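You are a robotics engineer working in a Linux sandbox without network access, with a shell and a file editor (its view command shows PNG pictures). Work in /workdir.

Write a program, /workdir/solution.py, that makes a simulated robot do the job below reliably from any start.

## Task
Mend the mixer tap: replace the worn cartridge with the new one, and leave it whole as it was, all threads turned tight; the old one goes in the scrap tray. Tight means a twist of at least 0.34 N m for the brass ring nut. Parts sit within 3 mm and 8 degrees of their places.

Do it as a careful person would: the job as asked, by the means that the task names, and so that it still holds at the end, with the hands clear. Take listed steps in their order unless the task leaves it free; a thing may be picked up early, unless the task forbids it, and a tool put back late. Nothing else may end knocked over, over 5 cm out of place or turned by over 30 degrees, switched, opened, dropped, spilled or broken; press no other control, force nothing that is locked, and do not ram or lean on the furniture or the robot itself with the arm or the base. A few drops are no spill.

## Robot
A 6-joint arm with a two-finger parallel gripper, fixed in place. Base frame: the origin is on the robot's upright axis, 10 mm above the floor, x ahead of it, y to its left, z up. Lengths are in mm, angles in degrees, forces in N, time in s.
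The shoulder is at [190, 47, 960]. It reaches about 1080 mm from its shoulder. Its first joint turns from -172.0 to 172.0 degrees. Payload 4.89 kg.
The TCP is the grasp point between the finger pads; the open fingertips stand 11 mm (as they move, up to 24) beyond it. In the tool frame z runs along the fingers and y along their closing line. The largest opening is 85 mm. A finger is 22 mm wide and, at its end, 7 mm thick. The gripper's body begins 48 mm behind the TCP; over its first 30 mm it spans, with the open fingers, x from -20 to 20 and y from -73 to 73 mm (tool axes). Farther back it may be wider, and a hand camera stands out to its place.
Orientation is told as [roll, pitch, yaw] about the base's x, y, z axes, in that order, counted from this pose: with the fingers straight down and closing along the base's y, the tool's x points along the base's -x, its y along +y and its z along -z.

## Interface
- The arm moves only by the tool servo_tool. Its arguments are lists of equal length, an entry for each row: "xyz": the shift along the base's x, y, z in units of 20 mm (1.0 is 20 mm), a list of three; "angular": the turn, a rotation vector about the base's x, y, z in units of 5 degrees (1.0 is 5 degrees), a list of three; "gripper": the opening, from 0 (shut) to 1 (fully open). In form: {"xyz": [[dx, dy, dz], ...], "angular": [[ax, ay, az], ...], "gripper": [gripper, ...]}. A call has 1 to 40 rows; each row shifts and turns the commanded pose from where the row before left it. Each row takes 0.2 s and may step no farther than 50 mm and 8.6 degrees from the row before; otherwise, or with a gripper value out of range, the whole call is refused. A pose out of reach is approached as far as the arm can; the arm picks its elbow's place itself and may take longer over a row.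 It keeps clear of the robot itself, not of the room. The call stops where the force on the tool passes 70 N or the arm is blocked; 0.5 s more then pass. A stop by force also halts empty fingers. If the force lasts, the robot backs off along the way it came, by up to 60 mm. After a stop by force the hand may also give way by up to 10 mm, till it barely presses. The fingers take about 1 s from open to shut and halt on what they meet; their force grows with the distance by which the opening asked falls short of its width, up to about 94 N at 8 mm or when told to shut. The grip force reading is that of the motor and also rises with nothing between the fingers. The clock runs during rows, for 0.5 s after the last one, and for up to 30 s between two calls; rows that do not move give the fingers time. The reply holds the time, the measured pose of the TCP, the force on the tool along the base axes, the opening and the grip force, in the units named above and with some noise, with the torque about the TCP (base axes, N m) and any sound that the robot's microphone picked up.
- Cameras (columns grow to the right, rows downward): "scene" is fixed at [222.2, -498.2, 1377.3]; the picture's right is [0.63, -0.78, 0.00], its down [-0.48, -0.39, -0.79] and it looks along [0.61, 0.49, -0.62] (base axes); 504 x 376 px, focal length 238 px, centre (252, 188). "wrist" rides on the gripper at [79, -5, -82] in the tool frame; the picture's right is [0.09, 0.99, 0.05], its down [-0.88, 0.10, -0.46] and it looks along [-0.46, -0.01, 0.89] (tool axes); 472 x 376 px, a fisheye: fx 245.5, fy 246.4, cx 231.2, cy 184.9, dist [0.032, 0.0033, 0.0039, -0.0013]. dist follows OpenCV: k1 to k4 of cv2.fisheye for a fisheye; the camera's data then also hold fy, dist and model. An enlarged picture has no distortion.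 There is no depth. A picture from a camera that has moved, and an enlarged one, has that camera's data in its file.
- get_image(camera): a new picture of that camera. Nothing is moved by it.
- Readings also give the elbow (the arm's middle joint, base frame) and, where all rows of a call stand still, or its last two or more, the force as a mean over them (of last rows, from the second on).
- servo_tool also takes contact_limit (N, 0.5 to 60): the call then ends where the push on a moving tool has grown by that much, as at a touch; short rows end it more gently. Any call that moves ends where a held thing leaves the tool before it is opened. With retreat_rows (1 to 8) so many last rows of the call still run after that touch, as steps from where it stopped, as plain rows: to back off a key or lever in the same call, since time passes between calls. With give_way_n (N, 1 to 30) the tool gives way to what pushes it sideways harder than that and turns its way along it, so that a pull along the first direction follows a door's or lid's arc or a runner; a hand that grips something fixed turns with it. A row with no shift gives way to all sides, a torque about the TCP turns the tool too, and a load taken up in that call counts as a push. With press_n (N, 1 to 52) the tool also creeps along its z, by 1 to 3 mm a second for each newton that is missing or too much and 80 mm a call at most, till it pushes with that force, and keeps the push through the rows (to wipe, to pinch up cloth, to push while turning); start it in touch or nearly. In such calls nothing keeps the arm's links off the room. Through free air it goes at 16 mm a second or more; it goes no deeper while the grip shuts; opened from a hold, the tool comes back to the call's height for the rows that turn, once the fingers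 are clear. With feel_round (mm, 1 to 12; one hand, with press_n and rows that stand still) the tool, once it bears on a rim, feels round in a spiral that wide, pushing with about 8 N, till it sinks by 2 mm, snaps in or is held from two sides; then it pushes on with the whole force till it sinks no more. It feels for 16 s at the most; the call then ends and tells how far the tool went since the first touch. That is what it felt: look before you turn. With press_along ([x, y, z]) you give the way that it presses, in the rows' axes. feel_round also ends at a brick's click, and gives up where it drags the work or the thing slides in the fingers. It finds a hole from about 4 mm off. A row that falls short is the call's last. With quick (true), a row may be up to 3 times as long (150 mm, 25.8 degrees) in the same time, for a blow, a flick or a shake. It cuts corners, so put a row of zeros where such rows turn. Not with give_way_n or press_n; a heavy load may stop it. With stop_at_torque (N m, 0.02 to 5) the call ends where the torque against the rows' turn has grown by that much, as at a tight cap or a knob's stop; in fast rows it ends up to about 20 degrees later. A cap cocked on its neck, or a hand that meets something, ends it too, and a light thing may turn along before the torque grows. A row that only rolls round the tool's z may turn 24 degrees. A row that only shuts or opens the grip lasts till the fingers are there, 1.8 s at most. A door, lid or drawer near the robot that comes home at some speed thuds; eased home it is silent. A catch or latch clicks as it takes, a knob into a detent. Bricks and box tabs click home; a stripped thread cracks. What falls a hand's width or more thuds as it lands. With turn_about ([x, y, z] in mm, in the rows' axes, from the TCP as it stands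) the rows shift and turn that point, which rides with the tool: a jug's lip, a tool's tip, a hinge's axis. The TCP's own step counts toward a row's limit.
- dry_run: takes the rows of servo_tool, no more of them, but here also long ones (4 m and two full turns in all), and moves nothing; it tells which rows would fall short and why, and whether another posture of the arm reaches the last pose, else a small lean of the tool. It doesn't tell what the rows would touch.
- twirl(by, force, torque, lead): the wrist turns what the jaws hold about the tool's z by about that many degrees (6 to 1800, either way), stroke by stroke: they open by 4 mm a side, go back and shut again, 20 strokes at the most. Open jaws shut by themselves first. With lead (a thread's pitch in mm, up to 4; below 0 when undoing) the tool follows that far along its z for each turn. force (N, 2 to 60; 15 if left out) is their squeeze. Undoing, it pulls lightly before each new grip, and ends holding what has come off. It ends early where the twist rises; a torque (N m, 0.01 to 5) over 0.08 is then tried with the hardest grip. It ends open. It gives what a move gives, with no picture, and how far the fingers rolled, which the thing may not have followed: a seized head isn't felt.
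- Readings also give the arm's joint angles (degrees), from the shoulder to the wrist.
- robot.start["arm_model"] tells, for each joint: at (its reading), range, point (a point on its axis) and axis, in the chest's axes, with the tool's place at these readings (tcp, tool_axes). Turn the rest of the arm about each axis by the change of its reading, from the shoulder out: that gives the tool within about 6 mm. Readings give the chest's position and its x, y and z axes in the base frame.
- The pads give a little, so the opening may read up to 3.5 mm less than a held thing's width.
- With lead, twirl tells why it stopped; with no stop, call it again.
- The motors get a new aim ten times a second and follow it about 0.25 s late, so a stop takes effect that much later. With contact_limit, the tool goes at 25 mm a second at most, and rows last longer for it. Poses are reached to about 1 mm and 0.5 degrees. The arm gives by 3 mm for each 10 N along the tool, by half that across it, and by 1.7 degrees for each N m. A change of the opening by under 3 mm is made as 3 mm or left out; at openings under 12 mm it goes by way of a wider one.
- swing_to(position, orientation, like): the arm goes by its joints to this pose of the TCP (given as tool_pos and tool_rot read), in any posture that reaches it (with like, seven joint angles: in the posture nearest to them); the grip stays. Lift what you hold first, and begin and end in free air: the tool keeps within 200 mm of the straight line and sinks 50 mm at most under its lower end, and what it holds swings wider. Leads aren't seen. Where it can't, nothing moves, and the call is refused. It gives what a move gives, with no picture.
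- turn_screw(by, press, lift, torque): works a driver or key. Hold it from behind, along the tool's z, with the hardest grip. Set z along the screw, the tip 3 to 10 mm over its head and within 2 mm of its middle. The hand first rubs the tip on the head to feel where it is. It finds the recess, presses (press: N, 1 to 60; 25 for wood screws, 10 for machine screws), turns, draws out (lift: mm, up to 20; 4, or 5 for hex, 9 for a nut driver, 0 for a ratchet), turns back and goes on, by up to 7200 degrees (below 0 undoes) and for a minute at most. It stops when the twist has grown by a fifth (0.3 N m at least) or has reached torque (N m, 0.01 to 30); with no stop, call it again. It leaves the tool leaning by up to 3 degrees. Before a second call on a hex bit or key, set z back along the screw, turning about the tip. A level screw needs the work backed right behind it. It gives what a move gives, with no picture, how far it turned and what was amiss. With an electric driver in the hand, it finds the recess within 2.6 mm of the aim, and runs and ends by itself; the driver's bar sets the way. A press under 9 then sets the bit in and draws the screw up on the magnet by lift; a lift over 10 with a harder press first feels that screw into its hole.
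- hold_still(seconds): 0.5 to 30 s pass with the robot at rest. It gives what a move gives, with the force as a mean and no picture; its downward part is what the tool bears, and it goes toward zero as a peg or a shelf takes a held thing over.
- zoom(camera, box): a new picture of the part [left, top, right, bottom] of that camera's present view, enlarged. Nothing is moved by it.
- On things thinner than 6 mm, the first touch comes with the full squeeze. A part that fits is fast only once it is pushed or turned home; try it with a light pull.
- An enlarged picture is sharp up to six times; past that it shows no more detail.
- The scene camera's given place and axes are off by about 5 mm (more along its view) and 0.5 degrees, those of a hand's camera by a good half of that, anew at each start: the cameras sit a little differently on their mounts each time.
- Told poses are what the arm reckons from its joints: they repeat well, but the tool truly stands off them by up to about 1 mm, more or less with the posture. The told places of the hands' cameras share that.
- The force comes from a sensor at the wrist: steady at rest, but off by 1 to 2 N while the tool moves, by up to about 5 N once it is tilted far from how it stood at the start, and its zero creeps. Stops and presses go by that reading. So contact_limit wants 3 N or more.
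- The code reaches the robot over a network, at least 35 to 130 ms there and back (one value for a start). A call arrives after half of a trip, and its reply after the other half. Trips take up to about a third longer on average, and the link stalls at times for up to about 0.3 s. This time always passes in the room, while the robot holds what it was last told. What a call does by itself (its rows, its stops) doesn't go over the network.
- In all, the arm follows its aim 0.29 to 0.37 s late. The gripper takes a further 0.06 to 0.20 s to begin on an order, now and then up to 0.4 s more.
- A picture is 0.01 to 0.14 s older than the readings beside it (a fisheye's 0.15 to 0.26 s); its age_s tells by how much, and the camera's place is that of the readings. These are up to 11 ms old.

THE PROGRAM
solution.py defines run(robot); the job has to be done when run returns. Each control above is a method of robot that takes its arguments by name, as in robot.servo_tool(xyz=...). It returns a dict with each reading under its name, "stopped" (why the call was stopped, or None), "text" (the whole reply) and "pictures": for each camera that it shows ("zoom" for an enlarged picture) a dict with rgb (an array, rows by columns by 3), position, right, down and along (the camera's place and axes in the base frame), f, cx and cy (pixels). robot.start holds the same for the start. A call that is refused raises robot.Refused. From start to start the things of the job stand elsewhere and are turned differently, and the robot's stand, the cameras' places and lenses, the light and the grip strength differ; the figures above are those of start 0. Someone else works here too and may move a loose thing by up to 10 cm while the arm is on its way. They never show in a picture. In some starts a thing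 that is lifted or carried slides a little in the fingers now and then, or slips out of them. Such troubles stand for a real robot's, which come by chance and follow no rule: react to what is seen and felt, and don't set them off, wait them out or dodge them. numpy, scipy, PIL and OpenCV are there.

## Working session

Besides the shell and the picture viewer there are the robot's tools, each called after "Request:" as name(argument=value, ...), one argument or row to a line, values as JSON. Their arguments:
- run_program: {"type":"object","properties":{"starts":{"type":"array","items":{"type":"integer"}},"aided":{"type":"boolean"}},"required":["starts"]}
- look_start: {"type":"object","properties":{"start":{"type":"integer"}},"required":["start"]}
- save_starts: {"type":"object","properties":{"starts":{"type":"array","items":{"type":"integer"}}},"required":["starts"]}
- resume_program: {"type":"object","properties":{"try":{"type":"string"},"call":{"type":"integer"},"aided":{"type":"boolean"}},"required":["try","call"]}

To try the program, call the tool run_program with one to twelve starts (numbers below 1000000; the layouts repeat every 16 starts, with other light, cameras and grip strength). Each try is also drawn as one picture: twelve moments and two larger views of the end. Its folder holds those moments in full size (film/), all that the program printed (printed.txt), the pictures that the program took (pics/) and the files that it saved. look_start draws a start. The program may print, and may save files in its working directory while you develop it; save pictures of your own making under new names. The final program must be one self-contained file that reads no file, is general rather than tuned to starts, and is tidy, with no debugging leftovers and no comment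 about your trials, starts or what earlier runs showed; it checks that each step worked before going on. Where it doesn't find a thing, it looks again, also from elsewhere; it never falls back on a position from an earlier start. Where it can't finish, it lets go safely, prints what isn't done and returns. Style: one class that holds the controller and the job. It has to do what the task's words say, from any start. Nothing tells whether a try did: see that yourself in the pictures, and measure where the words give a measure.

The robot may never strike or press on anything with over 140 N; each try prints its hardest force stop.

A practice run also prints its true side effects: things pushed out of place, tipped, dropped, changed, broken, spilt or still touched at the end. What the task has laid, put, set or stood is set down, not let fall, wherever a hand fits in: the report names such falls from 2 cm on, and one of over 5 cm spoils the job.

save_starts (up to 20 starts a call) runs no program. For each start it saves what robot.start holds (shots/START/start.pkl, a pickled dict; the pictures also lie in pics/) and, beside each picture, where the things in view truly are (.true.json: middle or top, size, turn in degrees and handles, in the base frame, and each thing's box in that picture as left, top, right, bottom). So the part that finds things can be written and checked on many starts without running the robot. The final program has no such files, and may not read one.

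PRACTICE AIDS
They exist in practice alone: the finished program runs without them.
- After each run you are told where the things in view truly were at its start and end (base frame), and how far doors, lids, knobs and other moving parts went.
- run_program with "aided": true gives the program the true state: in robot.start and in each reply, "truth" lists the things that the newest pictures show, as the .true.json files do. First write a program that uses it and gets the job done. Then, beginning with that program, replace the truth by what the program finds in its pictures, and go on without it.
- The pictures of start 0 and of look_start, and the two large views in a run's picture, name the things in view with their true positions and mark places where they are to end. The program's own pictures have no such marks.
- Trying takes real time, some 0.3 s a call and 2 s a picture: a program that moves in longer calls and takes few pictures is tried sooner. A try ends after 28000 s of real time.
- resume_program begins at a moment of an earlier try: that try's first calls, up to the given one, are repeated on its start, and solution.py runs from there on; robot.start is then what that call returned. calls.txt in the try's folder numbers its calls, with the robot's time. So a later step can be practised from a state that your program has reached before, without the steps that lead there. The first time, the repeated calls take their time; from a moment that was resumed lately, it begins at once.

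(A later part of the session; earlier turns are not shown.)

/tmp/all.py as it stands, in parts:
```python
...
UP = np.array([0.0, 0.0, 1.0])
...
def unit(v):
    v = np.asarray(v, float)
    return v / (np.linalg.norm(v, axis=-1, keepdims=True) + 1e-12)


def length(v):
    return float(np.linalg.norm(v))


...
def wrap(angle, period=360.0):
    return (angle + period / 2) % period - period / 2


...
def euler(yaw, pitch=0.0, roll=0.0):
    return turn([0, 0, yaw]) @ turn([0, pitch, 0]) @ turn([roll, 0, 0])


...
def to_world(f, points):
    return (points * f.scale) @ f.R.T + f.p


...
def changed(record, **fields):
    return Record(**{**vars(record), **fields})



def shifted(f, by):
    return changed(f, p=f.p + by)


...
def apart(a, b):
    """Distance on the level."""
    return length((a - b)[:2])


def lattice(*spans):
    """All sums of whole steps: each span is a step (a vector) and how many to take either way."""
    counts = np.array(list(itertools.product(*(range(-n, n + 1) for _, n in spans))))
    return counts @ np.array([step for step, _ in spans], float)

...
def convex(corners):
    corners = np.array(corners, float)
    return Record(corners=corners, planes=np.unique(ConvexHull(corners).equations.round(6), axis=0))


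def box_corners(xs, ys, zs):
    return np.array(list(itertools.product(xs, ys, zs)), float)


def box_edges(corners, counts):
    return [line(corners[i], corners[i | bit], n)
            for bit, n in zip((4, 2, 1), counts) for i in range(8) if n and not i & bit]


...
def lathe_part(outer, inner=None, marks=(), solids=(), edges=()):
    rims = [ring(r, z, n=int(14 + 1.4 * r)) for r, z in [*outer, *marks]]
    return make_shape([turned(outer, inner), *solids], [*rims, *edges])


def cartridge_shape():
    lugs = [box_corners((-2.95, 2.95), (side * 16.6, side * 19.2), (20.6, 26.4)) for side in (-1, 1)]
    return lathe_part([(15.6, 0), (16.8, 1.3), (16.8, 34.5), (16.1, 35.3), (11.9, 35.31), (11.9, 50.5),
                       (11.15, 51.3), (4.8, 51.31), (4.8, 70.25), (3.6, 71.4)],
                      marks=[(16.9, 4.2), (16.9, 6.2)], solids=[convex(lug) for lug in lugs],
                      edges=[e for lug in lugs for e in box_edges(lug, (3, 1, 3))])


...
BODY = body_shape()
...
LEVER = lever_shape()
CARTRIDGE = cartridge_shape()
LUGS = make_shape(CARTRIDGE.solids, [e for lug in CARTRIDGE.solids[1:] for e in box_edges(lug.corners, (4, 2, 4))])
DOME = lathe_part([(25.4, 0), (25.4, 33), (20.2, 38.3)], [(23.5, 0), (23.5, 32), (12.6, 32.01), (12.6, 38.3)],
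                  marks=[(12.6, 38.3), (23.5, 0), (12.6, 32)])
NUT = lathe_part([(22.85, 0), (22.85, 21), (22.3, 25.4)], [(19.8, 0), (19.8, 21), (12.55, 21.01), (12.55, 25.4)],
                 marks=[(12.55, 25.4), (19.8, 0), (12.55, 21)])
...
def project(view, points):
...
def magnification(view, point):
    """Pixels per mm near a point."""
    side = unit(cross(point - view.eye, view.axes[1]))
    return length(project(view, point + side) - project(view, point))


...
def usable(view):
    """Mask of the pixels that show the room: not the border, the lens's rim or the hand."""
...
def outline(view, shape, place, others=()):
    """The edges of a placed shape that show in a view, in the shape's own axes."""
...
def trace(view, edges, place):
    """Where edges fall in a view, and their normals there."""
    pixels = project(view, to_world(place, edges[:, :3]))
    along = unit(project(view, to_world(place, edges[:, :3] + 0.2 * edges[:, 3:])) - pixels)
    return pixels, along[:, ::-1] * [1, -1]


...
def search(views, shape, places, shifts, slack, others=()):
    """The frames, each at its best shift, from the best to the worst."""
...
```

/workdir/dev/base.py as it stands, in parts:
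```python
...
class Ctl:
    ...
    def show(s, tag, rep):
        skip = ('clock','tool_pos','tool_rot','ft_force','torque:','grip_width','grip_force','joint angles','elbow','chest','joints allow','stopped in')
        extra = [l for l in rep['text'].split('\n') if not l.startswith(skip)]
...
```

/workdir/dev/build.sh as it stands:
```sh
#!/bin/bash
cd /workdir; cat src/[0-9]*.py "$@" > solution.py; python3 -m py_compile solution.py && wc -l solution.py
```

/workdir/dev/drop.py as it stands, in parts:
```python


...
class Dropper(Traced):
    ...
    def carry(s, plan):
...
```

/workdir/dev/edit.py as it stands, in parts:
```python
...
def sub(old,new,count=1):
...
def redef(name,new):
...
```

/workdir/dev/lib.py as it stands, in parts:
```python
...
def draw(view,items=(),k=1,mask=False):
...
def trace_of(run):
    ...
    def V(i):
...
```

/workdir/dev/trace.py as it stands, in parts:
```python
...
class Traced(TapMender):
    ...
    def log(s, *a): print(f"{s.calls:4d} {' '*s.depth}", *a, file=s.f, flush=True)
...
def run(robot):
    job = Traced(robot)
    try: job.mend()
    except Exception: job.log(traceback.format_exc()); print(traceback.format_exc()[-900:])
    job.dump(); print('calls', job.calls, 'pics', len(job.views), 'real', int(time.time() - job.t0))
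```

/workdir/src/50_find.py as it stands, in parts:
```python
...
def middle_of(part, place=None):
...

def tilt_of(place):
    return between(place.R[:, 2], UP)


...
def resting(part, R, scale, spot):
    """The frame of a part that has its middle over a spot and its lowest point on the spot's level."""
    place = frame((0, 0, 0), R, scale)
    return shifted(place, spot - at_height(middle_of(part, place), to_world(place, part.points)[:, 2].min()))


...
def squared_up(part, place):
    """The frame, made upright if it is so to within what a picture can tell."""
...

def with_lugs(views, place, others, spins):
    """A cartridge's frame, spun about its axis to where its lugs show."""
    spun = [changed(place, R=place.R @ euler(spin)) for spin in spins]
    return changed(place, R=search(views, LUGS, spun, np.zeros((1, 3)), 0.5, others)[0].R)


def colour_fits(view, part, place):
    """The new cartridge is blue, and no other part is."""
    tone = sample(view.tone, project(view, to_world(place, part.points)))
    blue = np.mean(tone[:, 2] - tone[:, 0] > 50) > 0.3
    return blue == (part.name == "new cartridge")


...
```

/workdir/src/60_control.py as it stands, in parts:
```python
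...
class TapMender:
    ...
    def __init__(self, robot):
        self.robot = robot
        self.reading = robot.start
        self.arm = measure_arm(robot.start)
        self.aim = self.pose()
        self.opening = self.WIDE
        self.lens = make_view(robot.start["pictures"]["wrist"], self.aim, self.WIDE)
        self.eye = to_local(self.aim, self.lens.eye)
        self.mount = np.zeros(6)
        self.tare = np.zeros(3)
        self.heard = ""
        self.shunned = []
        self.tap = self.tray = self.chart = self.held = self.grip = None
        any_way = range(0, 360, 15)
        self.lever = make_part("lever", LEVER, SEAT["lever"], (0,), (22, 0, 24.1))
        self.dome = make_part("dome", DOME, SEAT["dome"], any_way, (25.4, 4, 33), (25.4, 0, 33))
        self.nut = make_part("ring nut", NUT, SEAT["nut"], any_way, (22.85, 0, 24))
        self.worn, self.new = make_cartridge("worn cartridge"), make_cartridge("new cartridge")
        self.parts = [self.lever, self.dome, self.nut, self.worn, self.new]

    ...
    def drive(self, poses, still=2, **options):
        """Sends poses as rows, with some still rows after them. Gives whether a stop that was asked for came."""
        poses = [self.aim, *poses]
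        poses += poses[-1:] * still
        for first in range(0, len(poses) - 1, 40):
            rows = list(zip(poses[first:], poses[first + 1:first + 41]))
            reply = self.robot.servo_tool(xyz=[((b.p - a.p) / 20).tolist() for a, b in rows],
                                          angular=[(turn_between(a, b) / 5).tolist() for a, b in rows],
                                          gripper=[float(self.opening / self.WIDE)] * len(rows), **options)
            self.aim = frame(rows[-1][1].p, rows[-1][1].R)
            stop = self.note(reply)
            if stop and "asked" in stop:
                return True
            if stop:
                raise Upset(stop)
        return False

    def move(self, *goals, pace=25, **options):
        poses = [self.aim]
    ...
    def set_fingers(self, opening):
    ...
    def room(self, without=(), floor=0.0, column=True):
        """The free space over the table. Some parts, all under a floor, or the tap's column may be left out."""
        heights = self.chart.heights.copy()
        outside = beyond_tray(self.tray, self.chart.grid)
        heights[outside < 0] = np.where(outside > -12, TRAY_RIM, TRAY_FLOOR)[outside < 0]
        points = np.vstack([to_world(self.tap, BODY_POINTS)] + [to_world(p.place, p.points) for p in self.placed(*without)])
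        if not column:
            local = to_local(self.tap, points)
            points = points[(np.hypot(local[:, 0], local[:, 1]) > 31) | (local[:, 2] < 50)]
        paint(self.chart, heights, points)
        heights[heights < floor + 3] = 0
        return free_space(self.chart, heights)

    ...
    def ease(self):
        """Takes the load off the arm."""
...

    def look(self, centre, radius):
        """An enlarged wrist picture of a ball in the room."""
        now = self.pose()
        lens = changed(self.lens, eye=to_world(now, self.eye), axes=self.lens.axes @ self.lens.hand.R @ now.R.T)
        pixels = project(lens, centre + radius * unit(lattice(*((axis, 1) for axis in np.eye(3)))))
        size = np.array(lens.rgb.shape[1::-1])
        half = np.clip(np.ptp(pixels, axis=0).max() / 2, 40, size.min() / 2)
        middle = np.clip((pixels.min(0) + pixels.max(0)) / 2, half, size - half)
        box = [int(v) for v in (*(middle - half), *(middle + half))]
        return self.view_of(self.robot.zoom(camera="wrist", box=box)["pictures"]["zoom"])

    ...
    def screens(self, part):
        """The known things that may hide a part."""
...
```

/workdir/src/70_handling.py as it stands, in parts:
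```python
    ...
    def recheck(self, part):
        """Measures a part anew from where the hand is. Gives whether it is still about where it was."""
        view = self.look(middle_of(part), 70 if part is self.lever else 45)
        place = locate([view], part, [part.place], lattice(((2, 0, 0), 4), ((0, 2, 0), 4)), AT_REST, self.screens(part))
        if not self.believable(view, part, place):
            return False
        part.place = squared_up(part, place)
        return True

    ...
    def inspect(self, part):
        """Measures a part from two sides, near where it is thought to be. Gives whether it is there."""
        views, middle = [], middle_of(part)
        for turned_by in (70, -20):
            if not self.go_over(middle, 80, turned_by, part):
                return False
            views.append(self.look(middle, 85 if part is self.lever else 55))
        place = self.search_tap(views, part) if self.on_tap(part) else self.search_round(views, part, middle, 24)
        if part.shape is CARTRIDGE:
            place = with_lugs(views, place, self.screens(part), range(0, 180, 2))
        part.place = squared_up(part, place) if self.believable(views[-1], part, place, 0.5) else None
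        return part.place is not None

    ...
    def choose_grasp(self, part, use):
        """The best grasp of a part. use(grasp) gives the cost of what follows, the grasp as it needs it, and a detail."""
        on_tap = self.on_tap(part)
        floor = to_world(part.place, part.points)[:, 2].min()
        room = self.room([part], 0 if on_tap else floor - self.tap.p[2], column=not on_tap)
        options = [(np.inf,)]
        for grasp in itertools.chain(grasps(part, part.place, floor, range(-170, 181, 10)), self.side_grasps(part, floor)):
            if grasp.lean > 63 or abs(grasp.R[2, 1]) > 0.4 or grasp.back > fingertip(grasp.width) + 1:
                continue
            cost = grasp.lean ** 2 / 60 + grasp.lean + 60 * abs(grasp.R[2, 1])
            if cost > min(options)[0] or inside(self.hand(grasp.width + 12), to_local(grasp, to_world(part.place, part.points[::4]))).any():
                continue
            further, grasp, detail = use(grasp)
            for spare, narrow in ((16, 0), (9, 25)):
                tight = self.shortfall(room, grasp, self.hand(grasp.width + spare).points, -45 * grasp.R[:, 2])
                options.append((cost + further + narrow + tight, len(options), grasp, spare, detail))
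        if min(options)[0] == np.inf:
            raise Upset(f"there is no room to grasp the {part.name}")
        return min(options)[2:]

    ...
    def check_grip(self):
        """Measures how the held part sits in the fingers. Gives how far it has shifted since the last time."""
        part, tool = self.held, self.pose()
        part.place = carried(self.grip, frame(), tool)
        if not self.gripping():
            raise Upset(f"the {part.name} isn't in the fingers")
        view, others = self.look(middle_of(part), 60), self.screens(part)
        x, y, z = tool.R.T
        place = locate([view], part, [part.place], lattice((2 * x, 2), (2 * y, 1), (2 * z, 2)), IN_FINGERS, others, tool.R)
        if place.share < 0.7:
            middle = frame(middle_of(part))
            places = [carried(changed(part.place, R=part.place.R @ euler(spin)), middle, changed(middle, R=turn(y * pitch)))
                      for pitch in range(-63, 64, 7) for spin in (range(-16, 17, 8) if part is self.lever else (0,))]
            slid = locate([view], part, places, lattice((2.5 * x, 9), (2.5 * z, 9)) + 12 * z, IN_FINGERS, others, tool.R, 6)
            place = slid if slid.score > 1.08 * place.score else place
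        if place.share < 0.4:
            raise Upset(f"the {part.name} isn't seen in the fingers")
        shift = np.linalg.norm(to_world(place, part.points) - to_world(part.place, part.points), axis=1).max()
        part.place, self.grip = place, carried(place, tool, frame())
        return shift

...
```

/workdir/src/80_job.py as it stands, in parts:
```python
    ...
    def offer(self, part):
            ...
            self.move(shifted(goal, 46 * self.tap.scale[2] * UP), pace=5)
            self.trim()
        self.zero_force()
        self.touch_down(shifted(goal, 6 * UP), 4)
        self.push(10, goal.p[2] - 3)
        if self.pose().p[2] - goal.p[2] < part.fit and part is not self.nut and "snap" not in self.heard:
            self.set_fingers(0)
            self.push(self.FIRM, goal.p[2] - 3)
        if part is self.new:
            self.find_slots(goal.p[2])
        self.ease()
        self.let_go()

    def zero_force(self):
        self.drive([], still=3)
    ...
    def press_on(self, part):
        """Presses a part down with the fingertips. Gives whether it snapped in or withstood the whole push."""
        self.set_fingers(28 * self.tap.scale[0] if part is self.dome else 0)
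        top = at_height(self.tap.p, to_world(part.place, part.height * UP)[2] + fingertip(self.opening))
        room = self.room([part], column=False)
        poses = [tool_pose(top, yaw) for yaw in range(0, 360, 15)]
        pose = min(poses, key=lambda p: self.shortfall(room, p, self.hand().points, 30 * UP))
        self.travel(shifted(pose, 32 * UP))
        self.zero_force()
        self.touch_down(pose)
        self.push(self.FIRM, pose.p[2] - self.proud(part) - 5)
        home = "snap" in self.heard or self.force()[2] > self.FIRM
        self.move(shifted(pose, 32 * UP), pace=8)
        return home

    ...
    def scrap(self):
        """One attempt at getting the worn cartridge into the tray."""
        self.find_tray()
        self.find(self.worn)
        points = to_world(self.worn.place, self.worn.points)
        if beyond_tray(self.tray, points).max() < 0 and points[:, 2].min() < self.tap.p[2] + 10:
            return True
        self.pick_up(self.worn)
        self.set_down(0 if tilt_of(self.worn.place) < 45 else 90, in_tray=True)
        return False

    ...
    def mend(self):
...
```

Request:
run_program(
  starts=[3,11,13,17,20,19,21,29],
  aided=true,
)

```text
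start 3: the program ran to its end; ended at 994 s after 523 calls; force stops 0; side effects: none; picture: runs/021_start3/film.png
truly, at the start (base frame, mm): new cartridge middle [28.0, -814.0, 872.0], turned 175.0 degrees; chrome dome middle [195.0, -736.0, 934.0], turned -140.0 degrees; tap lever middle [173.0, -710.0, 978.0], turned -140.0 degrees; scrap top [405.0, -557.0, 836.0], turned -180.0 degrees
truly, at the end (base frame, mm): chrome dome middle [195.0, -736.0, 934.0], turned -140.0 degrees; tap lever middle [173.0, -710.0, 978.0], turned -140.0 degrees; worn cartridge middle [407.0, -556.0, 876.0], turned -130.0 degrees; scrap top [405.0, -557.0, 836.0], turned -180.0 degrees; leaflet middle [336.0, -908.0, 978.0], turned -140.0 degrees; scrap tray middle [405.0, -557.0, 847.0], turned -180.0 degrees
Trying again: the lever has been moved
The tap is mended.
calls 523 pics 92 real 879

start 11: the program ran to its end; ended at 1040 s after 499 calls; force stops 0; side effects: none; picture: runs/021_start11/film.png
truly, at the start (base frame, mm): new cartridge middle [785.0, -380.0, 819.0], turned 99.0 degrees; chrome dome middle [821.0, -234.0, 879.0], turned -93.0 degrees; tap lever middle [788.0, -232.0, 922.0], turned -93.0 degrees; scrap top [716.0, 47.0, 784.0], turned -48.0 degrees; scrap tray middle [716.0, 47.0, 794.0], turned -48.0 degrees
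truly, at the end (base frame, mm): chrome dome middle [821.0, -234.0, 879.0], turned -89.0 degrees; tap lever middle [788.0, -233.0, 922.0], turned -92.0 degrees; worn cartridge middle [718.0, 49.0, 823.0], turned -89.0 degrees; scrap top [716.0, 47.0, 784.0], turned -48.0 degrees; scrap tray middle [716.0, 47.0, 794.0], turned -48.0 degrees
Trying again: stopped in row 7: the held thing left the tool; the commanded pose is now the measured one
Trying again: stopped in row 6: the held thing left the tool; the commanded pose is now the measured one
The tap is mended.
calls 499 pics 116 real 915

start 13: the program ran to its end; ended at 897 s after 429 calls; force stops 0; side effects: none; picture: runs/021_start13/film.png
truly, at the start (base frame, mm): new cartridge middle [453.0, -510.0, 764.0], turned -58.0 degrees; chrome dome middle [689.0, -446.0, 820.0], turned -174.0 degrees; tap lever middle [686.0, -415.0, 860.0], turned -174.0 degrees; scrap top [854.0, -346.0, 732.0], turned -150.0 degrees; stain powder tub middle [375.0, -312.0, 791.0], turned 53.0 degrees
truly, at the end (base frame, mm): chrome dome middle [689.0, -446.0, 820.0], turned -172.0 degrees; tap lever middle [685.0, -415.0, 860.0], turned -174.0 degrees; worn cartridge middle [856.0, -347.0, 768.0], turned -165.0 degrees; scrap top [854.0, -346.0, 732.0], turned -150.0 degrees; leaflet middle [626.0, -678.0, 854.0], turned 174.0 degrees; stain powder tub middle [375.0, -312.0, 791.0], turned 53.0 degrees; scrap tray middle [854.0, -346.0, 742.0], turned -150.0 degrees
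Trying again: stopped in row 6: the held thing left the tool; the commanded pose is now the measured one
The tap is mended.
calls 429 pics 92 real 783

start 17: the program ran to its end; ended at 1284 s after 687 calls; force stops 0; side effects: none; picture: runs/021_start17/film.png
truly, at the start (base frame, mm): new cartridge middle [888.0, -405.0, 706.0], turned 177.0 degrees; chrome dome middle [868.0, -277.0, 759.0], turned -90.0 degrees; tap lever middle [839.0, -277.0, 797.0], turned -90.0 degrees; scrap top [819.0, -58.0, 676.0], turned -53.0 degrees
truly, at the end (base frame, mm): chrome dome middle [868.0, -277.0, 759.0], turned -87.0 degrees; tap lever middle [839.0, -277.0, 797.0], turned -90.0 degrees; worn cartridge middle [822.0, -56.0, 710.0], turned -88.0 degrees; scrap top [819.0, -58.0, 676.0], turned -53.0 degrees; scrap tray middle [819.0, -58.0, 686.0], turned -53.0 degrees; leaflet middle [1099.0, -182.0, 794.0], turned -76.0 degrees
Trying again: stopped in row 6: the held thing left the tool; the commanded pose is now the measured one
Trying again: stopped in row 7: the held thing left the tool; the commanded pose is now the measured one
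Trying again: stopped in row 6: the held thing left the tool; the commanded pose is now the measured one
Trying again: stopped in row 6: the held thing left the tool; the commanded pose is now the measured one
Trying again: stopped in row 7: the held thing left the tool; the commanded pose is now the measured one
Trying again: stopped in row 7: the held thing left the tool; the commanded pose is now the measured one
Trying again: stopped in row 7: the held thing left the tool; the commanded pose is now the measured one
Trying again: stopped in row 7: the held thing left the tool; the commanded pose is now the measured one
The tap is mended.
calls 687 pics 101 real 1130

start 20: the program ran to its end; ended at 854 s after 411 calls; force stops 0; side effects: none; picture: runs/021_start20/film.png
truly, at the start (base frame, mm): new cartridge middle [708.0, 91.0, 692.0], turned -11.0 degrees; chrome dome middle [667.0, 307.0, 751.0], turned -47.0 degrees; tap lever middle [644.0, 286.0, 793.0], turned -47.0 degrees; scrap top [482.0, 443.0, 658.0], turned -35.0 degrees; scrap tray middle [482.0, 443.0, 667.0], turned -35.0 degrees
truly, at the end (base frame, mm): chrome dome middle [667.0, 307.0, 751.0], turned -48.0 degrees; tap lever middle [644.0, 285.0, 793.0], turned -46.0 degrees; worn cartridge middle [482.0, 447.0, 696.0], turned -44.0 degrees; scrap top [482.0, 443.0, 658.0], turned -35.0 degrees; scrap tray middle [482.0, 443.0, 667.0], turned -35.0 degrees; leaflet middle [909.0, 390.0, 776.0], turned -38.0 degrees
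The tap is mended.
calls 411 pics 83 real 733

start 19: the program ran to its end; ended at 1023 s after 523 calls; force stops 0; side effects: none; picture: runs/021_start19/film.png
truly, at the start (base frame, mm): new cartridge middle [28.0, -814.0, 872.0], turned 175.0 degrees; chrome dome middle [195.0, -736.0, 934.0], turned -140.0 degrees; tap lever middle [173.0, -710.0, 978.0], turned -140.0 degrees; scrap top [405.0, -557.0, 836.0], turned -180.0 degrees; scrap tray middle [405.0, -557.0, 847.0], turned -180.0 degrees
truly, at the end (base frame, mm): chrome dome middle [195.0, -736.0, 934.0], turned -140.0 degrees; tap lever middle [173.0, -710.0, 978.0], turned -140.0 degrees; worn cartridge middle [407.0, -558.0, 876.0], turned -133.0 degrees; scrap top [405.0, -557.0, 836.0], turned -180.0 degrees; leaflet middle [336.0, -908.0, 978.0], turned -140.0 degrees; scrap tray middle [405.0, -557.0, 847.0], turned -180.0 degrees
The tap is mended.
calls 523 pics 84 real 911

start 21: the program ran to its end; ended at 813 s after 419 calls; force stops 0; side effects: none; picture: runs/021_start21/film.png
truly, at the start (base frame, mm): new cartridge middle [978.0, -161.0, 682.0], turned -79.0 degrees; chrome dome middle [851.0, -225.0, 737.0], turned -91.0 degrees; tap lever middle [822.0, -225.0, 776.0], turned -91.0 degrees; scrap top [886.0, -11.0, 650.0], turned -68.0 degrees
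truly, at the end (base frame, mm): chrome dome middle [851.0, -225.0, 737.0], turned -89.0 degrees; tap lever middle [822.0, -225.0, 776.0], turned -91.0 degrees; worn cartridge middle [888.0, -9.0, 686.0], turned -73.0 degrees; scrap top [886.0, -11.0, 650.0], turned -68.0 degrees; scrap tray middle [886.0, -11.0, 660.0], turned -68.0 degrees; leaflet middle [1122.0, -225.0, 769.0], turned -95.0 degrees
The tap is mended.
calls 419 pics 85 real 721

start 29: the program ran to its end; ended at 799 s after 390 calls; force stops 0; side effects: none; picture: runs/021_start29/film.png
truly, at the start (base frame, mm): new cartridge middle [453.0, -509.0, 764.0], turned -58.0 degrees; chrome dome middle [689.0, -446.0, 820.0], turned -174.0 degrees; tap lever middle [686.0, -415.0, 860.0], turned -174.0 degrees; scrap top [854.0, -346.0, 732.0], turned -150.0 degrees; stain powder tub middle [375.0, -312.0, 791.0], turned 53.0 degrees
truly, at the end (base frame, mm): chrome dome middle [689.0, -446.0, 820.0], turned -173.0 degrees; tap lever middle [686.0, -415.0, 860.0], turned -173.0 degrees; worn cartridge middle [857.0, -347.0, 768.0], turned -165.0 degrees; scrap top [854.0, -346.0, 732.0], turned -150.0 degrees; stain powder tub middle [375.0, -312.0, 791.0], turned 53.0 degrees; leaflet middle [626.0, -677.0, 854.0], turned 174.0 degrees; scrap tray middle [854.0, -346.0, 742.0], turned -150.0 degrees
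The tap is mended.
calls 390 pics 83 real 703
```

```bash
cd /workdir; for s in 17 11 13; do echo == $s; grep -B4 'left the tool' runs/021_start$s/log.txt | grep -v -E '!!|^--|search_|choose' | cut -c1-165 | head -9; done; for s in 3 17; do echo == $s; grep -E '^ *[0-9]+   (pick_up|unscrew|screw_on|offer|press_on|set_down)' runs/021_start$s/log.txt | awk '{printf "%s:%s-%s ", $1,$2,$3} END {print ""}'; done; sed -n '/offer new/,/put_on/p' runs/021_start3/log.txt | cut -c1-130 | tail -22
```

```text
== 17
 360    . [ 867.8 -277.3  802.3] off [ 0.4 -0.  15. ] F [-3.2  1.2 25.7] T [0.12, 0.24, -0.01] g 26.9 3.0 
 361    . [ 867.8 -277.4  802.2] off [ 0.6 -0.2 17.6] F [-4.5  1.9 31. ] T [0.15, 0.26, -0.01] g 27.1 3.8 
 362    . [ 867.7 -277.4  802.2] off [ 0.9 -0.4 20.2] F [-5.9  2.5 36.1] T [0.21, 0.32, 0.0] g 27.1 4.3 
 363    . [ 867.4 -277.5  801.4] off [ 1.1 -0.7 21.9] F [-4.4  2.8 38.4] T [0.27, 0.39, 0.0] g 26.0 5.2  heard: snap
 364    . [ 866.8 -277.3  818.1] off [ -1.2   0.2 -20.2] F [-0.7 -0.3 -0.8] T [0.07, 0.08, -0.02] g 27.1 0.1 stopped in row 6: the held thing left the tool; the comm
 395    . [ 868.5 -277.2  801.3] off [ 3.5 -1.3 29.8] F [-3.7  1.2 52.8] T [0.15, 0.4, -0.04] g 26.0 12.1 
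 396    . [ 868.4 -277.2  801.4] off [ 3.7 -1.4 31.5] F [-2.1  2.  55.4] T [0.15, 0.41, -0.04] g 26.0 11.8 
 397    . [ 868.4 -277.2  801.3] off [ 3.9 -1.6 32.4] F [-2.5  2.4 57.1] T [0.15, 0.43, -0.04] g 26.0 12.1 
 398    . [ 868.4 -277.2  801.3] off [ 4.1 -1.8 33.4] F [-3.   2.7 59. ] T [0.16, 0.43, -0.04] g 26.0 12.3 
== 11
 197     = recheck new cartridge True <[ 785.  -380.3  781.6] t0 y10 s0.87> v50 ERR [ 0.  -0.3  1.4] tilt 0/0 yaw 1
 199     = touch_down 0.5
 202     = check_grip new cartridge 0.9 <[ 785.2 -380.8  795. ] t0 y9 s0.76> v51 ERR [ 0.  -0.7  0.8] tilt 0/0 yaw 0
 203    . [ 803.5 -323.1  915.1] off [-18.5 -88.6 -37.7] F [ 0.1 -1.1 -0.4] T [0.11, 0.0, 0.01] g 21.7 0.0 stopped in row 7: the held thing left the tool; the comman
 251     = recheck new cartridge True <[ 773.4 -383.3  781.8] t0 y75 s0.89> v69 ERR [-0.6 -0.3  1.5] tilt 0/0 yaw -0
 253     = touch_down 1.2
 256     = check_grip new cartridge 1.4 <[ 773.6 -384.2  795. ] t1 y74 s0.74> v70 ERR [ 0.3 -1.   1.7] tilt 1/0 yaw 0
 257    . [ 790.4 -340.3  902.9] off [ -31.4 -105.4  -50.9] F [-0.1 -0.8  0.2] T [0.07, -0.01, 0.01] g 21.3 0.1 stopped in row 6: the held thing left the tool; the c
== 13
 186     = recheck new cartridge True <[ 453.1 -508.8  729.6] t0 y84 s0.80> v50 ERR [0.1 1.2 1.6] tilt 0/0 yaw 52
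 188     = touch_down 1.1
 191     = check_grip new cartridge 4.2 <[ 451.4 -511.8  742.2] t1 y81 s0.63> v51 ERR [-1.2 -1.   0.2] tilt 1/0 yaw 49
 192    . [ 510.2 -495.3  836.3] off [-179.4  -58.   -61.6] F [-0.1 -0.9 -0.4] T [0.14, -0.01, 0.0] g 20.0 0.1 stopped in row 6: the held thing left the tool; the co
== 3
53:pick_up-lever 61:set_down- 81:pick_up-dome 89:set_down- 109:unscrew- 201:set_down- 222:pick_up-worn 230:set_down-0 256:offer-new 301:offer-ring 332:screw_on- 406:offer-dome 447:offer-lever 464:offer-lever 498:press_on-lever 
== 17
38:pick_up-lever 46:set_down- 63:pick_up-dome 71:set_down- 89:unscrew- 122:set_down- 144:pick_up-worn 152:set_down-0 176:offer-new 227:offer-ring 257:screw_on- 299:offer-dome 350:press_on-dome 372:press_on-dome 407:press_on-dome 442:press_on-dome 469:press_on-dome 501:press_on-dome 535:press_on-dome 571:press_on-dome 607:press_on-dome 642:offer-lever 
 270     . [ 194.7 -736.4  985.8] off [-0.   0.1 12.2] F [-0.5 -0.1  1.5] T [0.22, -0.18, -0.02] g 26.4 17.3 stopped in row 12: th
 271     . [ 194.7 -736.4  985.8] off [-0.   0.1 12.2] F [-0.5 -1.2 -0.3] T [0.07, -0.2, -0.01] g 26.4 17.5 stopped in row 3: the 
 271    = touch_down 12.2
 272    . [ 194.7 -736.3  985.8] off [0.  0.1 3.1] F [-0.5  0.5  5.9] T [-0.06, -0.18, -0.03] g 26.4 17.3 
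 273    . [ 194.7 -736.3  985.7] off [0.  0.1 4.3] F [-0.5  0.7  7.9] T [0.03, -0.22, -0.03] g 26.4 17.4 
 274    . [ 194.7 -736.3  985.7] off [0.  0.1 5.3] F [-0.5  0.9  9.8] T [0.23, -0.2, -0.02] g 26.4 17.3 
 275    . [ 194.7 -736.2  985.7] off [0.  0.2 6.3] F [-0.5  1.  11.7] T [-0.07, -0.21, -0.02] g 26.4 17.0 
 276    . [ 194.7 -736.6  985.6] off [ 0.  -0.2  6.2] F [-0.5  1.2 11.6] T [0.13, -0.21, 0.01] g 26.4 29.1 
 277    . [ 194.7 -736.5  985.5] off [ 0.  -0.1  9.6] F [-0.5  2.4 18.8] T [0.17, -0.19, 0.0] g 26.4 28.7 
 278    . [ 194.9 -736.5  984.1] off [ 0.2 -0.3 11.7] F [-0.3  2.1 22.5] T [0.18, -0.16, 0.0] g 26.4 29.3 
 279    . [ 194.6 -736.3  980.7] off [-0.  -0.3 11.8] F [-0.6  2.1 22.1] T [0.13, -0.17, 0.0] g 26.4 28.9 
 280    . [ 194.7 -736.2  979.8] off [ 0.1 -0.4 14.4] F [ 0.3  1.  26.5] T [0.15, -0.22, 0.0] g 26.4 28.8 
 281    . [ 194.4 -736.4  978.8] off [-0.2 -0.6 16.9] F [-1.1  3.3 31.8] T [0.3, -0.29, -0.01] g 26.4 29.2 
 282    . [ 194.8 -735.7  975.7] off [ 0.3 -0.1 17.3] F [-1.2  1.1 31.2] T [0.11, -0.18, -0.02] g 26.4 28.8 
 283    . [ 194.2 -736.   971.2] off [-0.3 -0.4 16.3] F [-0.3  1.2 31.3] T [0.14, -0.25, -0.01] g 26.4 28.6 
 284    . [ 194.5 -736.   967.8] off [ 0.  -0.4 16.4] F [-0.9  0.4 30.9] T [0.11, -0.15, 0.01] g 26.4 29.0 
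 285    . [ 194.4 -736.1  967.8] off [-0.1 -0.5 19.9] F [ 0.7  1.9 36.9] T [0.27, -0.19, -0.04] g 26.4 29.0 
 286    . [ 194.5 -736.3  965.5] off [-0.  -0.9 21.1] F [-1.3  1.8 40.1] T [0.17, -0.22, 0.01] g 26.4 29.0 
 287    . [ 194.8 -736.1  964.8] off [ 0.4 -0.8 22.2] F [-1.1  1.8 41.2] T [0.24, -0.16, -0.01] g 26.4 29.4 
 287    find_slots 967.6
 288    . [ 194.8 -736.   964.8] off [0.  0.1 0. ] F [-2.6 -1.5  2.1] T [0.09, -0.15, 0.01] g 26.4 29.5 
 291  = put_on False
```

```bash
cd /workdir && grep -h 'check_grip' runs/0{19,20,21}_*/log.txt | sed -E 's/(worn|new|ring) /\1_/' | awk '$5>3.5 || $5=="raised"' | cut -c1-150; echo; grep -h -E '= (inspect|recheck|check_grip) new' runs/0{19,20,21}_*/log.txt | awk '{printf "%s ", $NF} END {print ""}'; grep -h '= stroke' runs/0{19,20,21}_*/log.txt | awk '{printf "%s%s ", $4,$5} END {print ""}'; sed -n '203,262p' <(grep -v ' \. \[' runs/021_start11/log.txt) >/dev/null; awk '$1>=203 && $1<=250' runs/021_start11/log.txt | grep -v ' \. \[' | cut -c1-150 | head -40; cat > /tmp/c.py <<'E'
exec(open('/workdir/dev/lib.py').read())
d=trace_of('021_start13'); ims=[]
for e in d.events:
    if e['views'] and e['views'][0] in (48,50,51):
        for i in e['views']: ims.append(cv2.resize(draw(d.V(i),[(LUGS,e['place'])]),(380,380),interpolation=cv2.INTER_AREA))
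cv2.imwrite('/tmp/a.png',np.hstack(ims))
E
python3 /tmp/c.py
```

```text
  41    = check_grip lever 4.0 <[ 869.7 -278.2  813.1] t2 y1 s0.71> v19 ERR [ 1.5 -1.6  0.4] tilt 2/0 yaw 1
 226    = check_grip ring_nut 10.7 <[ 867.1 -278.3  808.6] t2 y45 s0.75> v56 ERR [ 0.2 -0.8  1.7] tilt 2/4 yaw -2
  41    = check_grip lever 4.8 <[772.  198.4 672.4] t3 y15 s0.70> v20 ERR [ 1.7 -0.5  0.7] tilt 3/3 yaw 2
  40    = check_grip lever 4.3 <[ 853.2 -225.7  790.2] t1 y-0 s0.69> v19 ERR [ 1.7 -1.6 -0.8] tilt 1/0 yaw 1
 146    = check_grip worn_cartridge 4.8 <[ 825.2 -213.1  933.3] t0 y1 s0.75> v40 ERR [ 0.1 -0.2  1.5] tilt 0/0 yaw -1
 339    = check_grip lever 9.5 <[ 814.9 -215.6  789.6] t6 y7 s0.59> v74 ERR [ 0.5  0.3 -0.5] tilt 6/7 yaw -1
  41    = check_grip lever 14.5 <[ 801.1 -102.7  796.5] t6 y5 s0.69> v20 ERR [ 6.3 -1.9 -6.1] tilt 6/0 yaw 2
  43    = check_grip lever 6.6 <[791.2  48.5 680.5] t2 y2 s0.66> v21 ERR [ 3.2 -1.6 -3.1] tilt 2/5 yaw 2
  43    = check_grip lever 4.3 <[841.9 -85.2 799.5] t3 y-0 s0.75> v21 ERR [-0.3 -0.5  4.2] tilt 3/3 yaw -0
 325    = check_grip worn_cartridge 8.1 <[ 820.5 -234.3  891.2] t1 y4 s0.72> v78 ERR [ 0.3 -0.1  3. ] tilt 1/1 yaw -0
 158    = check_grip worn_cartridge 4.2 <[ 821.1 -304.2  858.5] t0 y-2 s0.78> v41 ERR [0.3 0.  3.2] tilt 0/0 yaw -0
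  75    = check_grip dome 21.5 <[ 822.2 -233.7  914.1] t1 y-4 s0.78> v29 ERR [-0.2 -0.8  1.9] tilt 1/1 yaw -0
 131    = check_grip ring_nut 8.3 <[ 687.8 -445.2  864.7] t1 y-83 s0.84> v35 ERR [-0.1  1.6  0.4] tilt 1/0 yaw 7
 191     = check_grip new_cartridge 4.2 <[ 451.4 -511.8  742.2] t1 y81 s0.63> v51 ERR [-1.2 -1.   0.2] tilt 1/0 yaw 49
 240    = check_grip worn_cartridge 6.2 <[ 406.6 -556.8  871.6] t0 y-42 s0.82> v44 ERR [ 0.7 -0.1  1.2] tilt 0/1 yaw -0

-0 0 0 -0 0 0 1 0 0 0 0 0 -0 -0 -0 -1 -1 -1 -0 0 -0 -0 1 1 0 0 1 -1 -0 -0 0 1 0 -0 0 1 1 0 90 -90 -90 -89 0 1 1 0 -0 0 1 0 0 0 1 -1 0 0 0 -0 0 0 -0 0 0 0 0 1 0 -0 -0 -0 0 0 -1 -1 -1 0 -0 -0 1 1 -0 0 0 -0 -1 0 -0 -1 0 1 1 -0 0 -0 -0 -0 -1 -0 -0 -1 -1 -0 -0 -1 -0 1 1 -0 -0 -0 0 -1 -1 0 0 -1 -0 0 -0 -0 -1 1 0 -0 -1 -1 -0 0 0 0 -0 -0 0 0 -0 0 0 0 -0 -0 1 1 0 0 -0 -0 0 0 0 0 -0 0 0 0 -1 -0 -0 0 -1 -0 -0 0 -0 0 1 1 0 0 -0 -0 -1 -1 0 1 1 1 1 1 1 0 90 90 -90 89 -0 -0 -0 0 0 1 0 -0 -0 0 55 52 49 0 1 -0 0 0 -0 1 0 0 -0 0 -0 -0 -0 0 1 -0 -1 -0 1 0 -0 0 0 -0 0 -1 -0 -0 1 -0 1 0 -0 0 -1 
[-155155] [-155155] [-1055] [-10515] [-155155] [-155155] [-155155] [-155155] [-6535] [-6535] [-155155] [-155155] [-155155] [-155155] [-155155] [-155155] [-155155] [-155155] [-155155] [-155155] [-155155] [-155155] [-155155] [-155155] [-155155] [-155155] [-7535] [-855] [-155155] [-155155] [-155155] [-155155] [-155155] [-155155] [-155155] [-155155] [-855] [-855] [-155155] [-155155] [-155155] [-155155] [-155155] [-155155] [-1055] [-1055] 
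 203    !! offer stopped in row 7: the held thing left the tool; the commanded pose is now the measured one
 203   !! put_on stopped in row 7: the held thing left the tool; the commanded pose is now the measured one
 203  recover
 206  put_on new cartridge
 206   find new cartridge
 211     = search_round <[ 818.2 -255.8  805.9] t123 y107 s0.26>
 211    = inspect new cartridge False None v52 truth [738.0, -427.0, 798.0] 90
 212    guesses new cartridge
 214     = search_round <[ 740.5 -389.6  798.7] t90 y-161 s0.62>
 215     = search_round <[ 740.7 -389.8  798.6] t90 y-134 s0.58>
 216     = search_round <[ 658.6 -349.6  781.6] t27 y-5 s0.40>
 217     = search_round <[1238.9 -588.   779.2] t68 y-103 s0.36>
 218     = search_round <[ 643.9 -139.6  773.8] t89 y117 s0.41>
 219     = search_round <[ 807.5 -242.7  894.7] t160 y171 s0.57>
 219     = search_tap <[ 833.8 -222.2  849. ] t38 y-5 s0.37>
 220     = search_round <[717.9  49.5 785.8] t0 y2 s0.80>
 220    = guesses [<[ 740.5 -389.6  798.7] t90 y-161 s0.62> <[ 740.7 -389.8  798.6] t90 y-134 s0.58>]
 224     = search_round <[ 740.1 -389.8  799. ] t90 y-178 s0.74>
 224    = inspect new cartridge True <[ 740.1 -389.8  799. ] t90 y-4 s0.74> v62 ERR [-0.4 -1.4  1.2] tilt 90/90 yaw 90
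 224   = proud inf
 224   stand_up new cartridge
 224    pick_up new cartridge f
 224     = choose_grasp [<[ 734.2 -420.8  813.9] t138 y-82> 16 0]
 227     = recheck new cartridge True <[ 740.  -390.8  798.8] t90 y-4 s0.87> v64 ERR [-0.4 -2.5  0.9] tilt 90/90 yaw -90
 229     = touch_down 1.2
 232     = check_grip new cartridge 0.9 <[ 740.3 -391.6  812.5] t90 y-4 s0.72> v65 ERR [-0.  -2.2  0.8] tilt 90/90 yaw 89
 232    = pick_up 0
 232    set_down 0
 235     = check_grip new cartridge 0.6 <[ 771.2 -384.2  797.3] t0 y68 s0.67> v66 ERR [-0.9 -1.3  2.1] tilt 0/0 yaw -0
 241     = touch_down 10.7
 244  = put_on False
 244  put_on new cartridge
 244   find new cartridge
 249     = search_round <[ 773.5 -383.5  781.1] t0 y75 s0.85>
 249    = inspect new cartridge True <[ 773.5 -383.5  781.1] t0 y75 s0.85> v67 ERR [-0.5 -0.5  0.9] tilt 0/0 yaw -0
 249   = proud inf
 249   offer new cartridge
 249    pick_up new cartridge f
 249     = choose_grasp [<[ 773.5 -383.5  845.1] t180 y165> 16 None]
```

View /tmp/a.png

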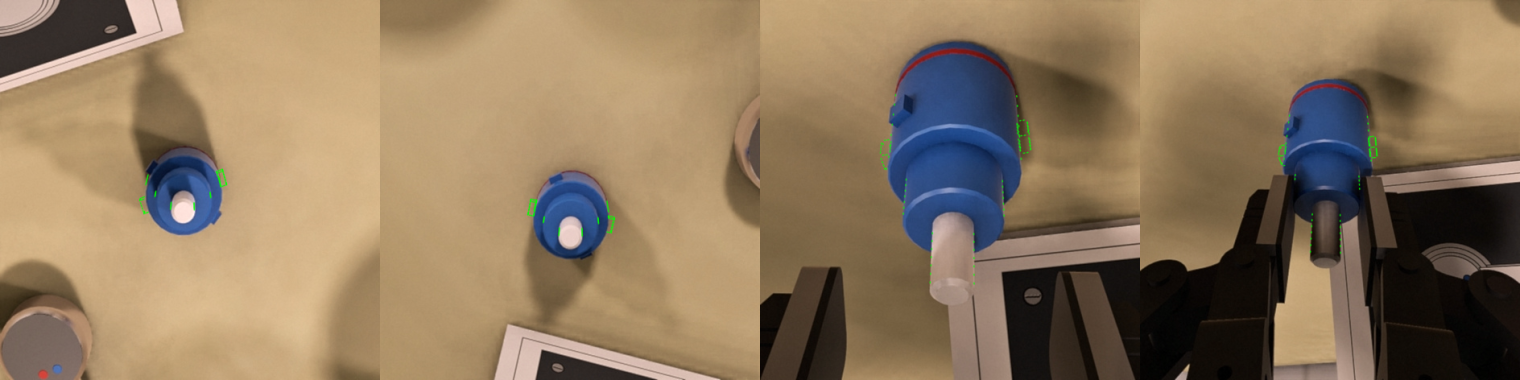

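```bash
cd /workdir && cat > /tmp/c.py <<'E'
exec(open('/workdir/dev/lib.py').read())
import re
rows=[]
for f in sorted(glob.glob('/workdir/runs/02[01]_*/log.txt')+glob.glob('/workdir/runs/019_*/log.txt')):
    for l in open(f):
        m=re.search(r'check_grip lever (\S+) .* s([\d.]+)> v(\d+) ERR \[(.*)\] tilt (\d+)/(\d+)',l)
        if m: rows.append((f.split('/')[3],int(m[3]),float(m[2]),np.array(m[4].split(),float),int(m[5]),int(m[6])))
rows.sort(key=lambda r:-length(r[3][:2])); print(len(rows),np.percentile([r[2]*100 for r in rows],[5,25,50,75]),np.percentile([length(r[3][:2]) for r in rows],[50,75,90,97]))
ims=[]
for r in rows[:6]+rows[-2:]:
    d=trace_of(r[0]); e=next(e for e in d.events if e['views']==[r[1]]); print(r)
    ims.append(cv2.resize(draw(d.V(r[1]),[(LEVER,e['place'])]),(380,380),interpolation=cv2.INTER_AREA))
cv2.imwrite('/tmp/a.png',np.vstack([np.hstack(ims[:4]),np.hstack(ims[4:])]))
E
python3 /tmp/c.py
```

```text
111 [63.5 69.  72.  76. ] [0.9 1.4 1.8 2.4]
('020_start10', 20, 0.69, array([ 6.3, -1.9, -6.1]), 6, 0)
('020_start10', 21, 0.66, array([ 3.2, -1.6, -3.1]), 2, 5)
('020_start10', 22, 0.67, array([ 3. , -1.7, -2. ]), 0, 3)
('019_start5', 74, 0.71, array([ 2. , -1.4, -0.7]), 1, 1)
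('019_start5', 19, 0.69, array([ 1.7, -1.6, -0.8]), 1, 0)
('019_start5', 20, 0.72, array([ 1.7, -1.4, -0.5]), 0, 1)
('021_start13', 85, 0.77, array([-0.1,  0.1,  0.8]), 0, 0)
('020_start12', 21, 0.72, array([0.1, 0. , 0.5]), 0, 1)
```

View /tmp/a.png

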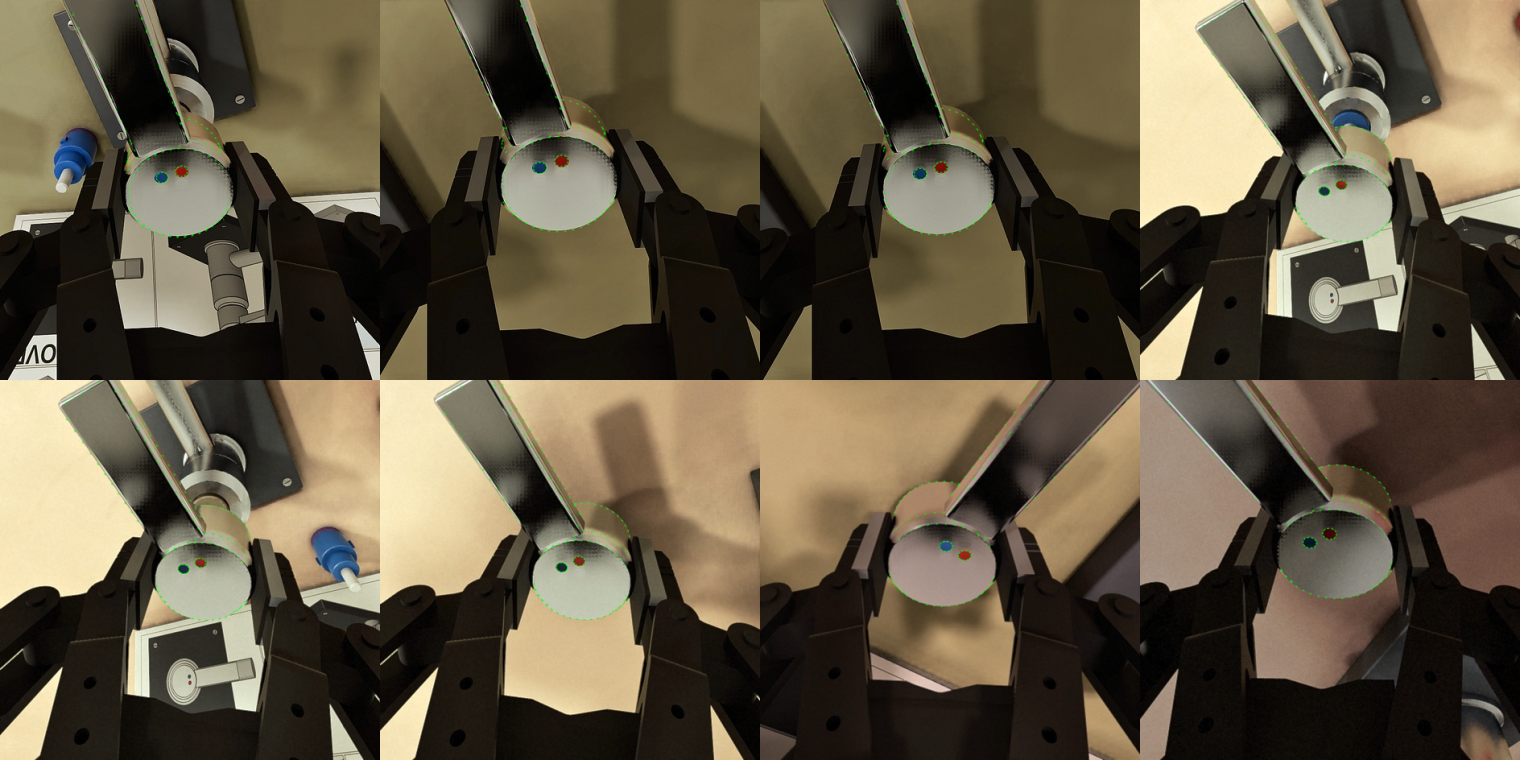

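```bash
cd /workdir && cat > /tmp/e.py <<'E'
exec(open('/workdir/dev/edit.py').read())
redef('cartridge_shape','''
def cartridge_shape(sides):
    lugs = [box_corners((-2.95, 2.95), (side * 16.6, side * 19.2), (20.6, 26.4)) for side in sides]
    return lathe_part([(15.6, 0), (16.8, 1.3), (16.8, 34.5), (16.1, 35.3), (11.9, 35.31), (11.9, 50.5),
                       (11.15, 51.3), (4.8, 51.31), (4.8, 70.25), (3.6, 71.4)],
                      marks=[(16.9, 4.2), (16.9, 6.2)], solids=[convex(lug) for lug in lugs],
                      edges=[e for lug in lugs for e in box_edges(lug, (3, 1, 3))])
''')
sub("CARTRIDGE = cartridge_shape()\n","CARTRIDGE = cartridge_shape((-1, 1))\nBARREL = cartridge_shape(())\n")
redef('with_lugs','''
def without_edges(view, shape, place):
    """The view with the edges of a placed shape blanked out."""
    mask, edges = usable(view).copy(), outline(view, shape, place)
    ends = [project(view, to_world(place, edges[:, :3] + way * edges[:, 3:])) for way in (-2.2, 2.2)]
    cv2.polylines(mask, np.rint(np.stack(ends, 1)).astype(np.int32), False, 0, int(1 + magnification(view, place.p)))
    return changed(view, cache={"usable": mask})


def with_lugs(views, place, others):
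    """A cartridge's frame, spun about its axis to where its lugs show."""
    spun = [changed(place, R=place.R @ euler(spin)) for spin in range(-90, 90, 2)]
    views = [without_edges(view, BARREL, place) for view in views]
    return changed(place, R=search(views, LUGS, spun, np.zeros((1, 3)), 0.5, others)[0].R)
''')
sub("with_lugs(views, place, self.screens(part), range(0, 180, 2))","with_lugs(views, place, self.screens(part))")
sub('''    def look(self, centre, radius):
        """An enlarged wrist picture of a ball in the room."""''','''    def look(self, points, radius):
        """An enlarged wrist picture of all that lies within a radius of some points."""''')
sub('''        pixels = project(lens, centre + radius * unit(lattice(*((axis, 1) for axis in np.eye(3)))))
''','''        ball = radius * unit(lattice(*((axis, 1) for axis in np.eye(3))))
        pixels = project(lens, (ball[:, None] + points).reshape(-1, 3))
''')
sub("self.look(middle_of(part), 70 if part is self.lever else 45)","self.look(points_of(part)[::9], 16)")
sub("self.look(middle, 85 if part is self.lever else 55)","self.look(points_of(part)[::9], 28)")
sub("self.look(middle_of(part), 60)","self.look(points_of(part)[::9], 14 if part is self.lever else 28)")
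sub('''def tilt_of(''','''def points_of(part, place=None):
    return to_world(place or part.place, part.points)


def tilt_of(''')
import re
for f in glob.glob('/workdir/src/[678]*.py'):
    s=open(f).read()
    s=s.replace('to_world(part.place, part.points)','points_of(part)').replace('to_world(place, part.points)','points_of(part, place)').replace('to_world(part.place, part.points[::4])','points_of(part)[::4]').replace('to_world(p.place, p.points)','points_of(p)').replace('to_world(self.worn.place, self.worn.points)','points_of(self.worn)')
    open(f,'w').write(s)
sub("project(view, to_world(place, part.points))","project(view, points_of(part, place))")
sub('''        self.move(shifted(pose, 32 * UP), pace=8)
        return home''','''        self.ease()
        self.set_fingers(self.opening + 12)
        self.move(shifted(pose, 32 * UP), pace=8)
        return home''')
sub("slid.score > 1.08 * place.score","slid.score > 1.12 * place.score")
E
python3 /tmp/e.py; cat > /tmp/c.py <<'E'
exec(open('/workdir/dev/lib.py').read())
SH={'lever':LEVER,'dome':DOME,'ring nut':NUT}
out={}
for f in sorted(glob.glob('/workdir/runs/02[01]_*/trace.pkl')+glob.glob('/workdir/runs/019_*/trace.pkl')):
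    d=trace_of(f.split('/')[3]); seen=set()
    for e in d.events:
        if e['part']=='new cartridge' and e['kind']!='check_grip' and e['result'] and tilt_of(e['place'])<10:
            key=(e['kind'],apart(e['place'].p,d.tap.p)<10)
            if key in seen or (key[1] and e['place'].p[2]-d.tap.p[2]<63*d.tap.scale[2]+3): continue
            seen.add(key); vs=[d.V(i) for i in e['views']]; t=vs[-1].truth.get('new cartridge')
            if not t: continue
            p=changed(e['place'],R=euler(t['yaw']+90)); spins=np.arange(-90,90,2)
            r=search([without_edges(v,BARREL,p) for v in vs],LUGS,[changed(p,R=p.R@euler(s),spin=s) for s in spins],np.zeros((1,3)),0.5,[(BODY,d.tap)])
            out.setdefault(key,[]).append(f"{r[0].spin}:{r[0].score:.1f}/{next(x.score for x in r if abs(wrap(x.spin-r[0].spin,180))>10):.1f}")
for k,v in out.items(): print(k,*v)
E
python3 /tmp/c.py
```

```text
('inspect', False) 0:2.7/1.0 0:3.1/1.2 0:2.9/1.5 0:3.5/0.8 0:3.1/1.4 0:2.4/0.7 0:2.7/0.7 0:3.1/0.9 0:2.5/0.8 0:2.6/0.7 0:2.5/0.8 0:3.2/0.9 0:2.4/0.7 0:2.9/0.9 0:3.0/1.1 0:2.6/0.8 0:3.2/0.9 0:1.2/0.9 0:2.3/0.9 0:3.1/1.0 0:2.9/0.8 0:2.9/1.5 0:2.8/0.7 0:3.0/0.8
('recheck', False) 0:4.1/1.6 0:3.7/1.4 0:3.5/1.7 0:3.8/1.3 0:2.8/0.6 0:3.3/1.1 0:3.7/1.5 0:3.2/1.1 0:2.9/1.3 0:2.7/1.2 0:3.1/1.1 0:3.7/1.1 0:3.0/0.9 0:3.0/1.4 0:3.2/0.7 0:2.9/1.2 0:3.5/1.3 0:3.5/1.6 0:4.0/1.8 0:3.0/0.7 0:3.6/1.5 0:3.8/1.5 0:2.5/1.3 0:2.8/1.0
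('inspect', True) 0:2.3/1.5 0:3.5/1.3
('recheck', True) 0:3.3/1.9 0:3.8/2.1
```

```bash
cd /workdir && cat > /tmp/e.py <<'E'
exec(open('/workdir/dev/edit.py').read())
sub('''            return False
        part.place = squared_up(part, place)
''','''            return False
        part.place = squared_up(part, with_lugs([view], place, self.screens(part)) if part is self.new else place)
''')
sub('''        if part.shape is CARTRIDGE:
            place = with_lugs(''','''        if part is self.new:
            place = with_lugs(''')
sub('''    try: job.mend()
''','''    import io, contextlib; out = io.StringIO()
    try:
        with contextlib.redirect_stdout(out): job.mend()
        rows = out.getvalue().splitlines(); job.log('\\n'.join(['PRINTED'] + rows)); print(len(rows) - 1, 'retries;', rows[-1][:70])
''')
E
python3 /tmp/e.py; dev/build.sh dev/trace.py dev/drop.py
```

```text
1951 solution.py
```

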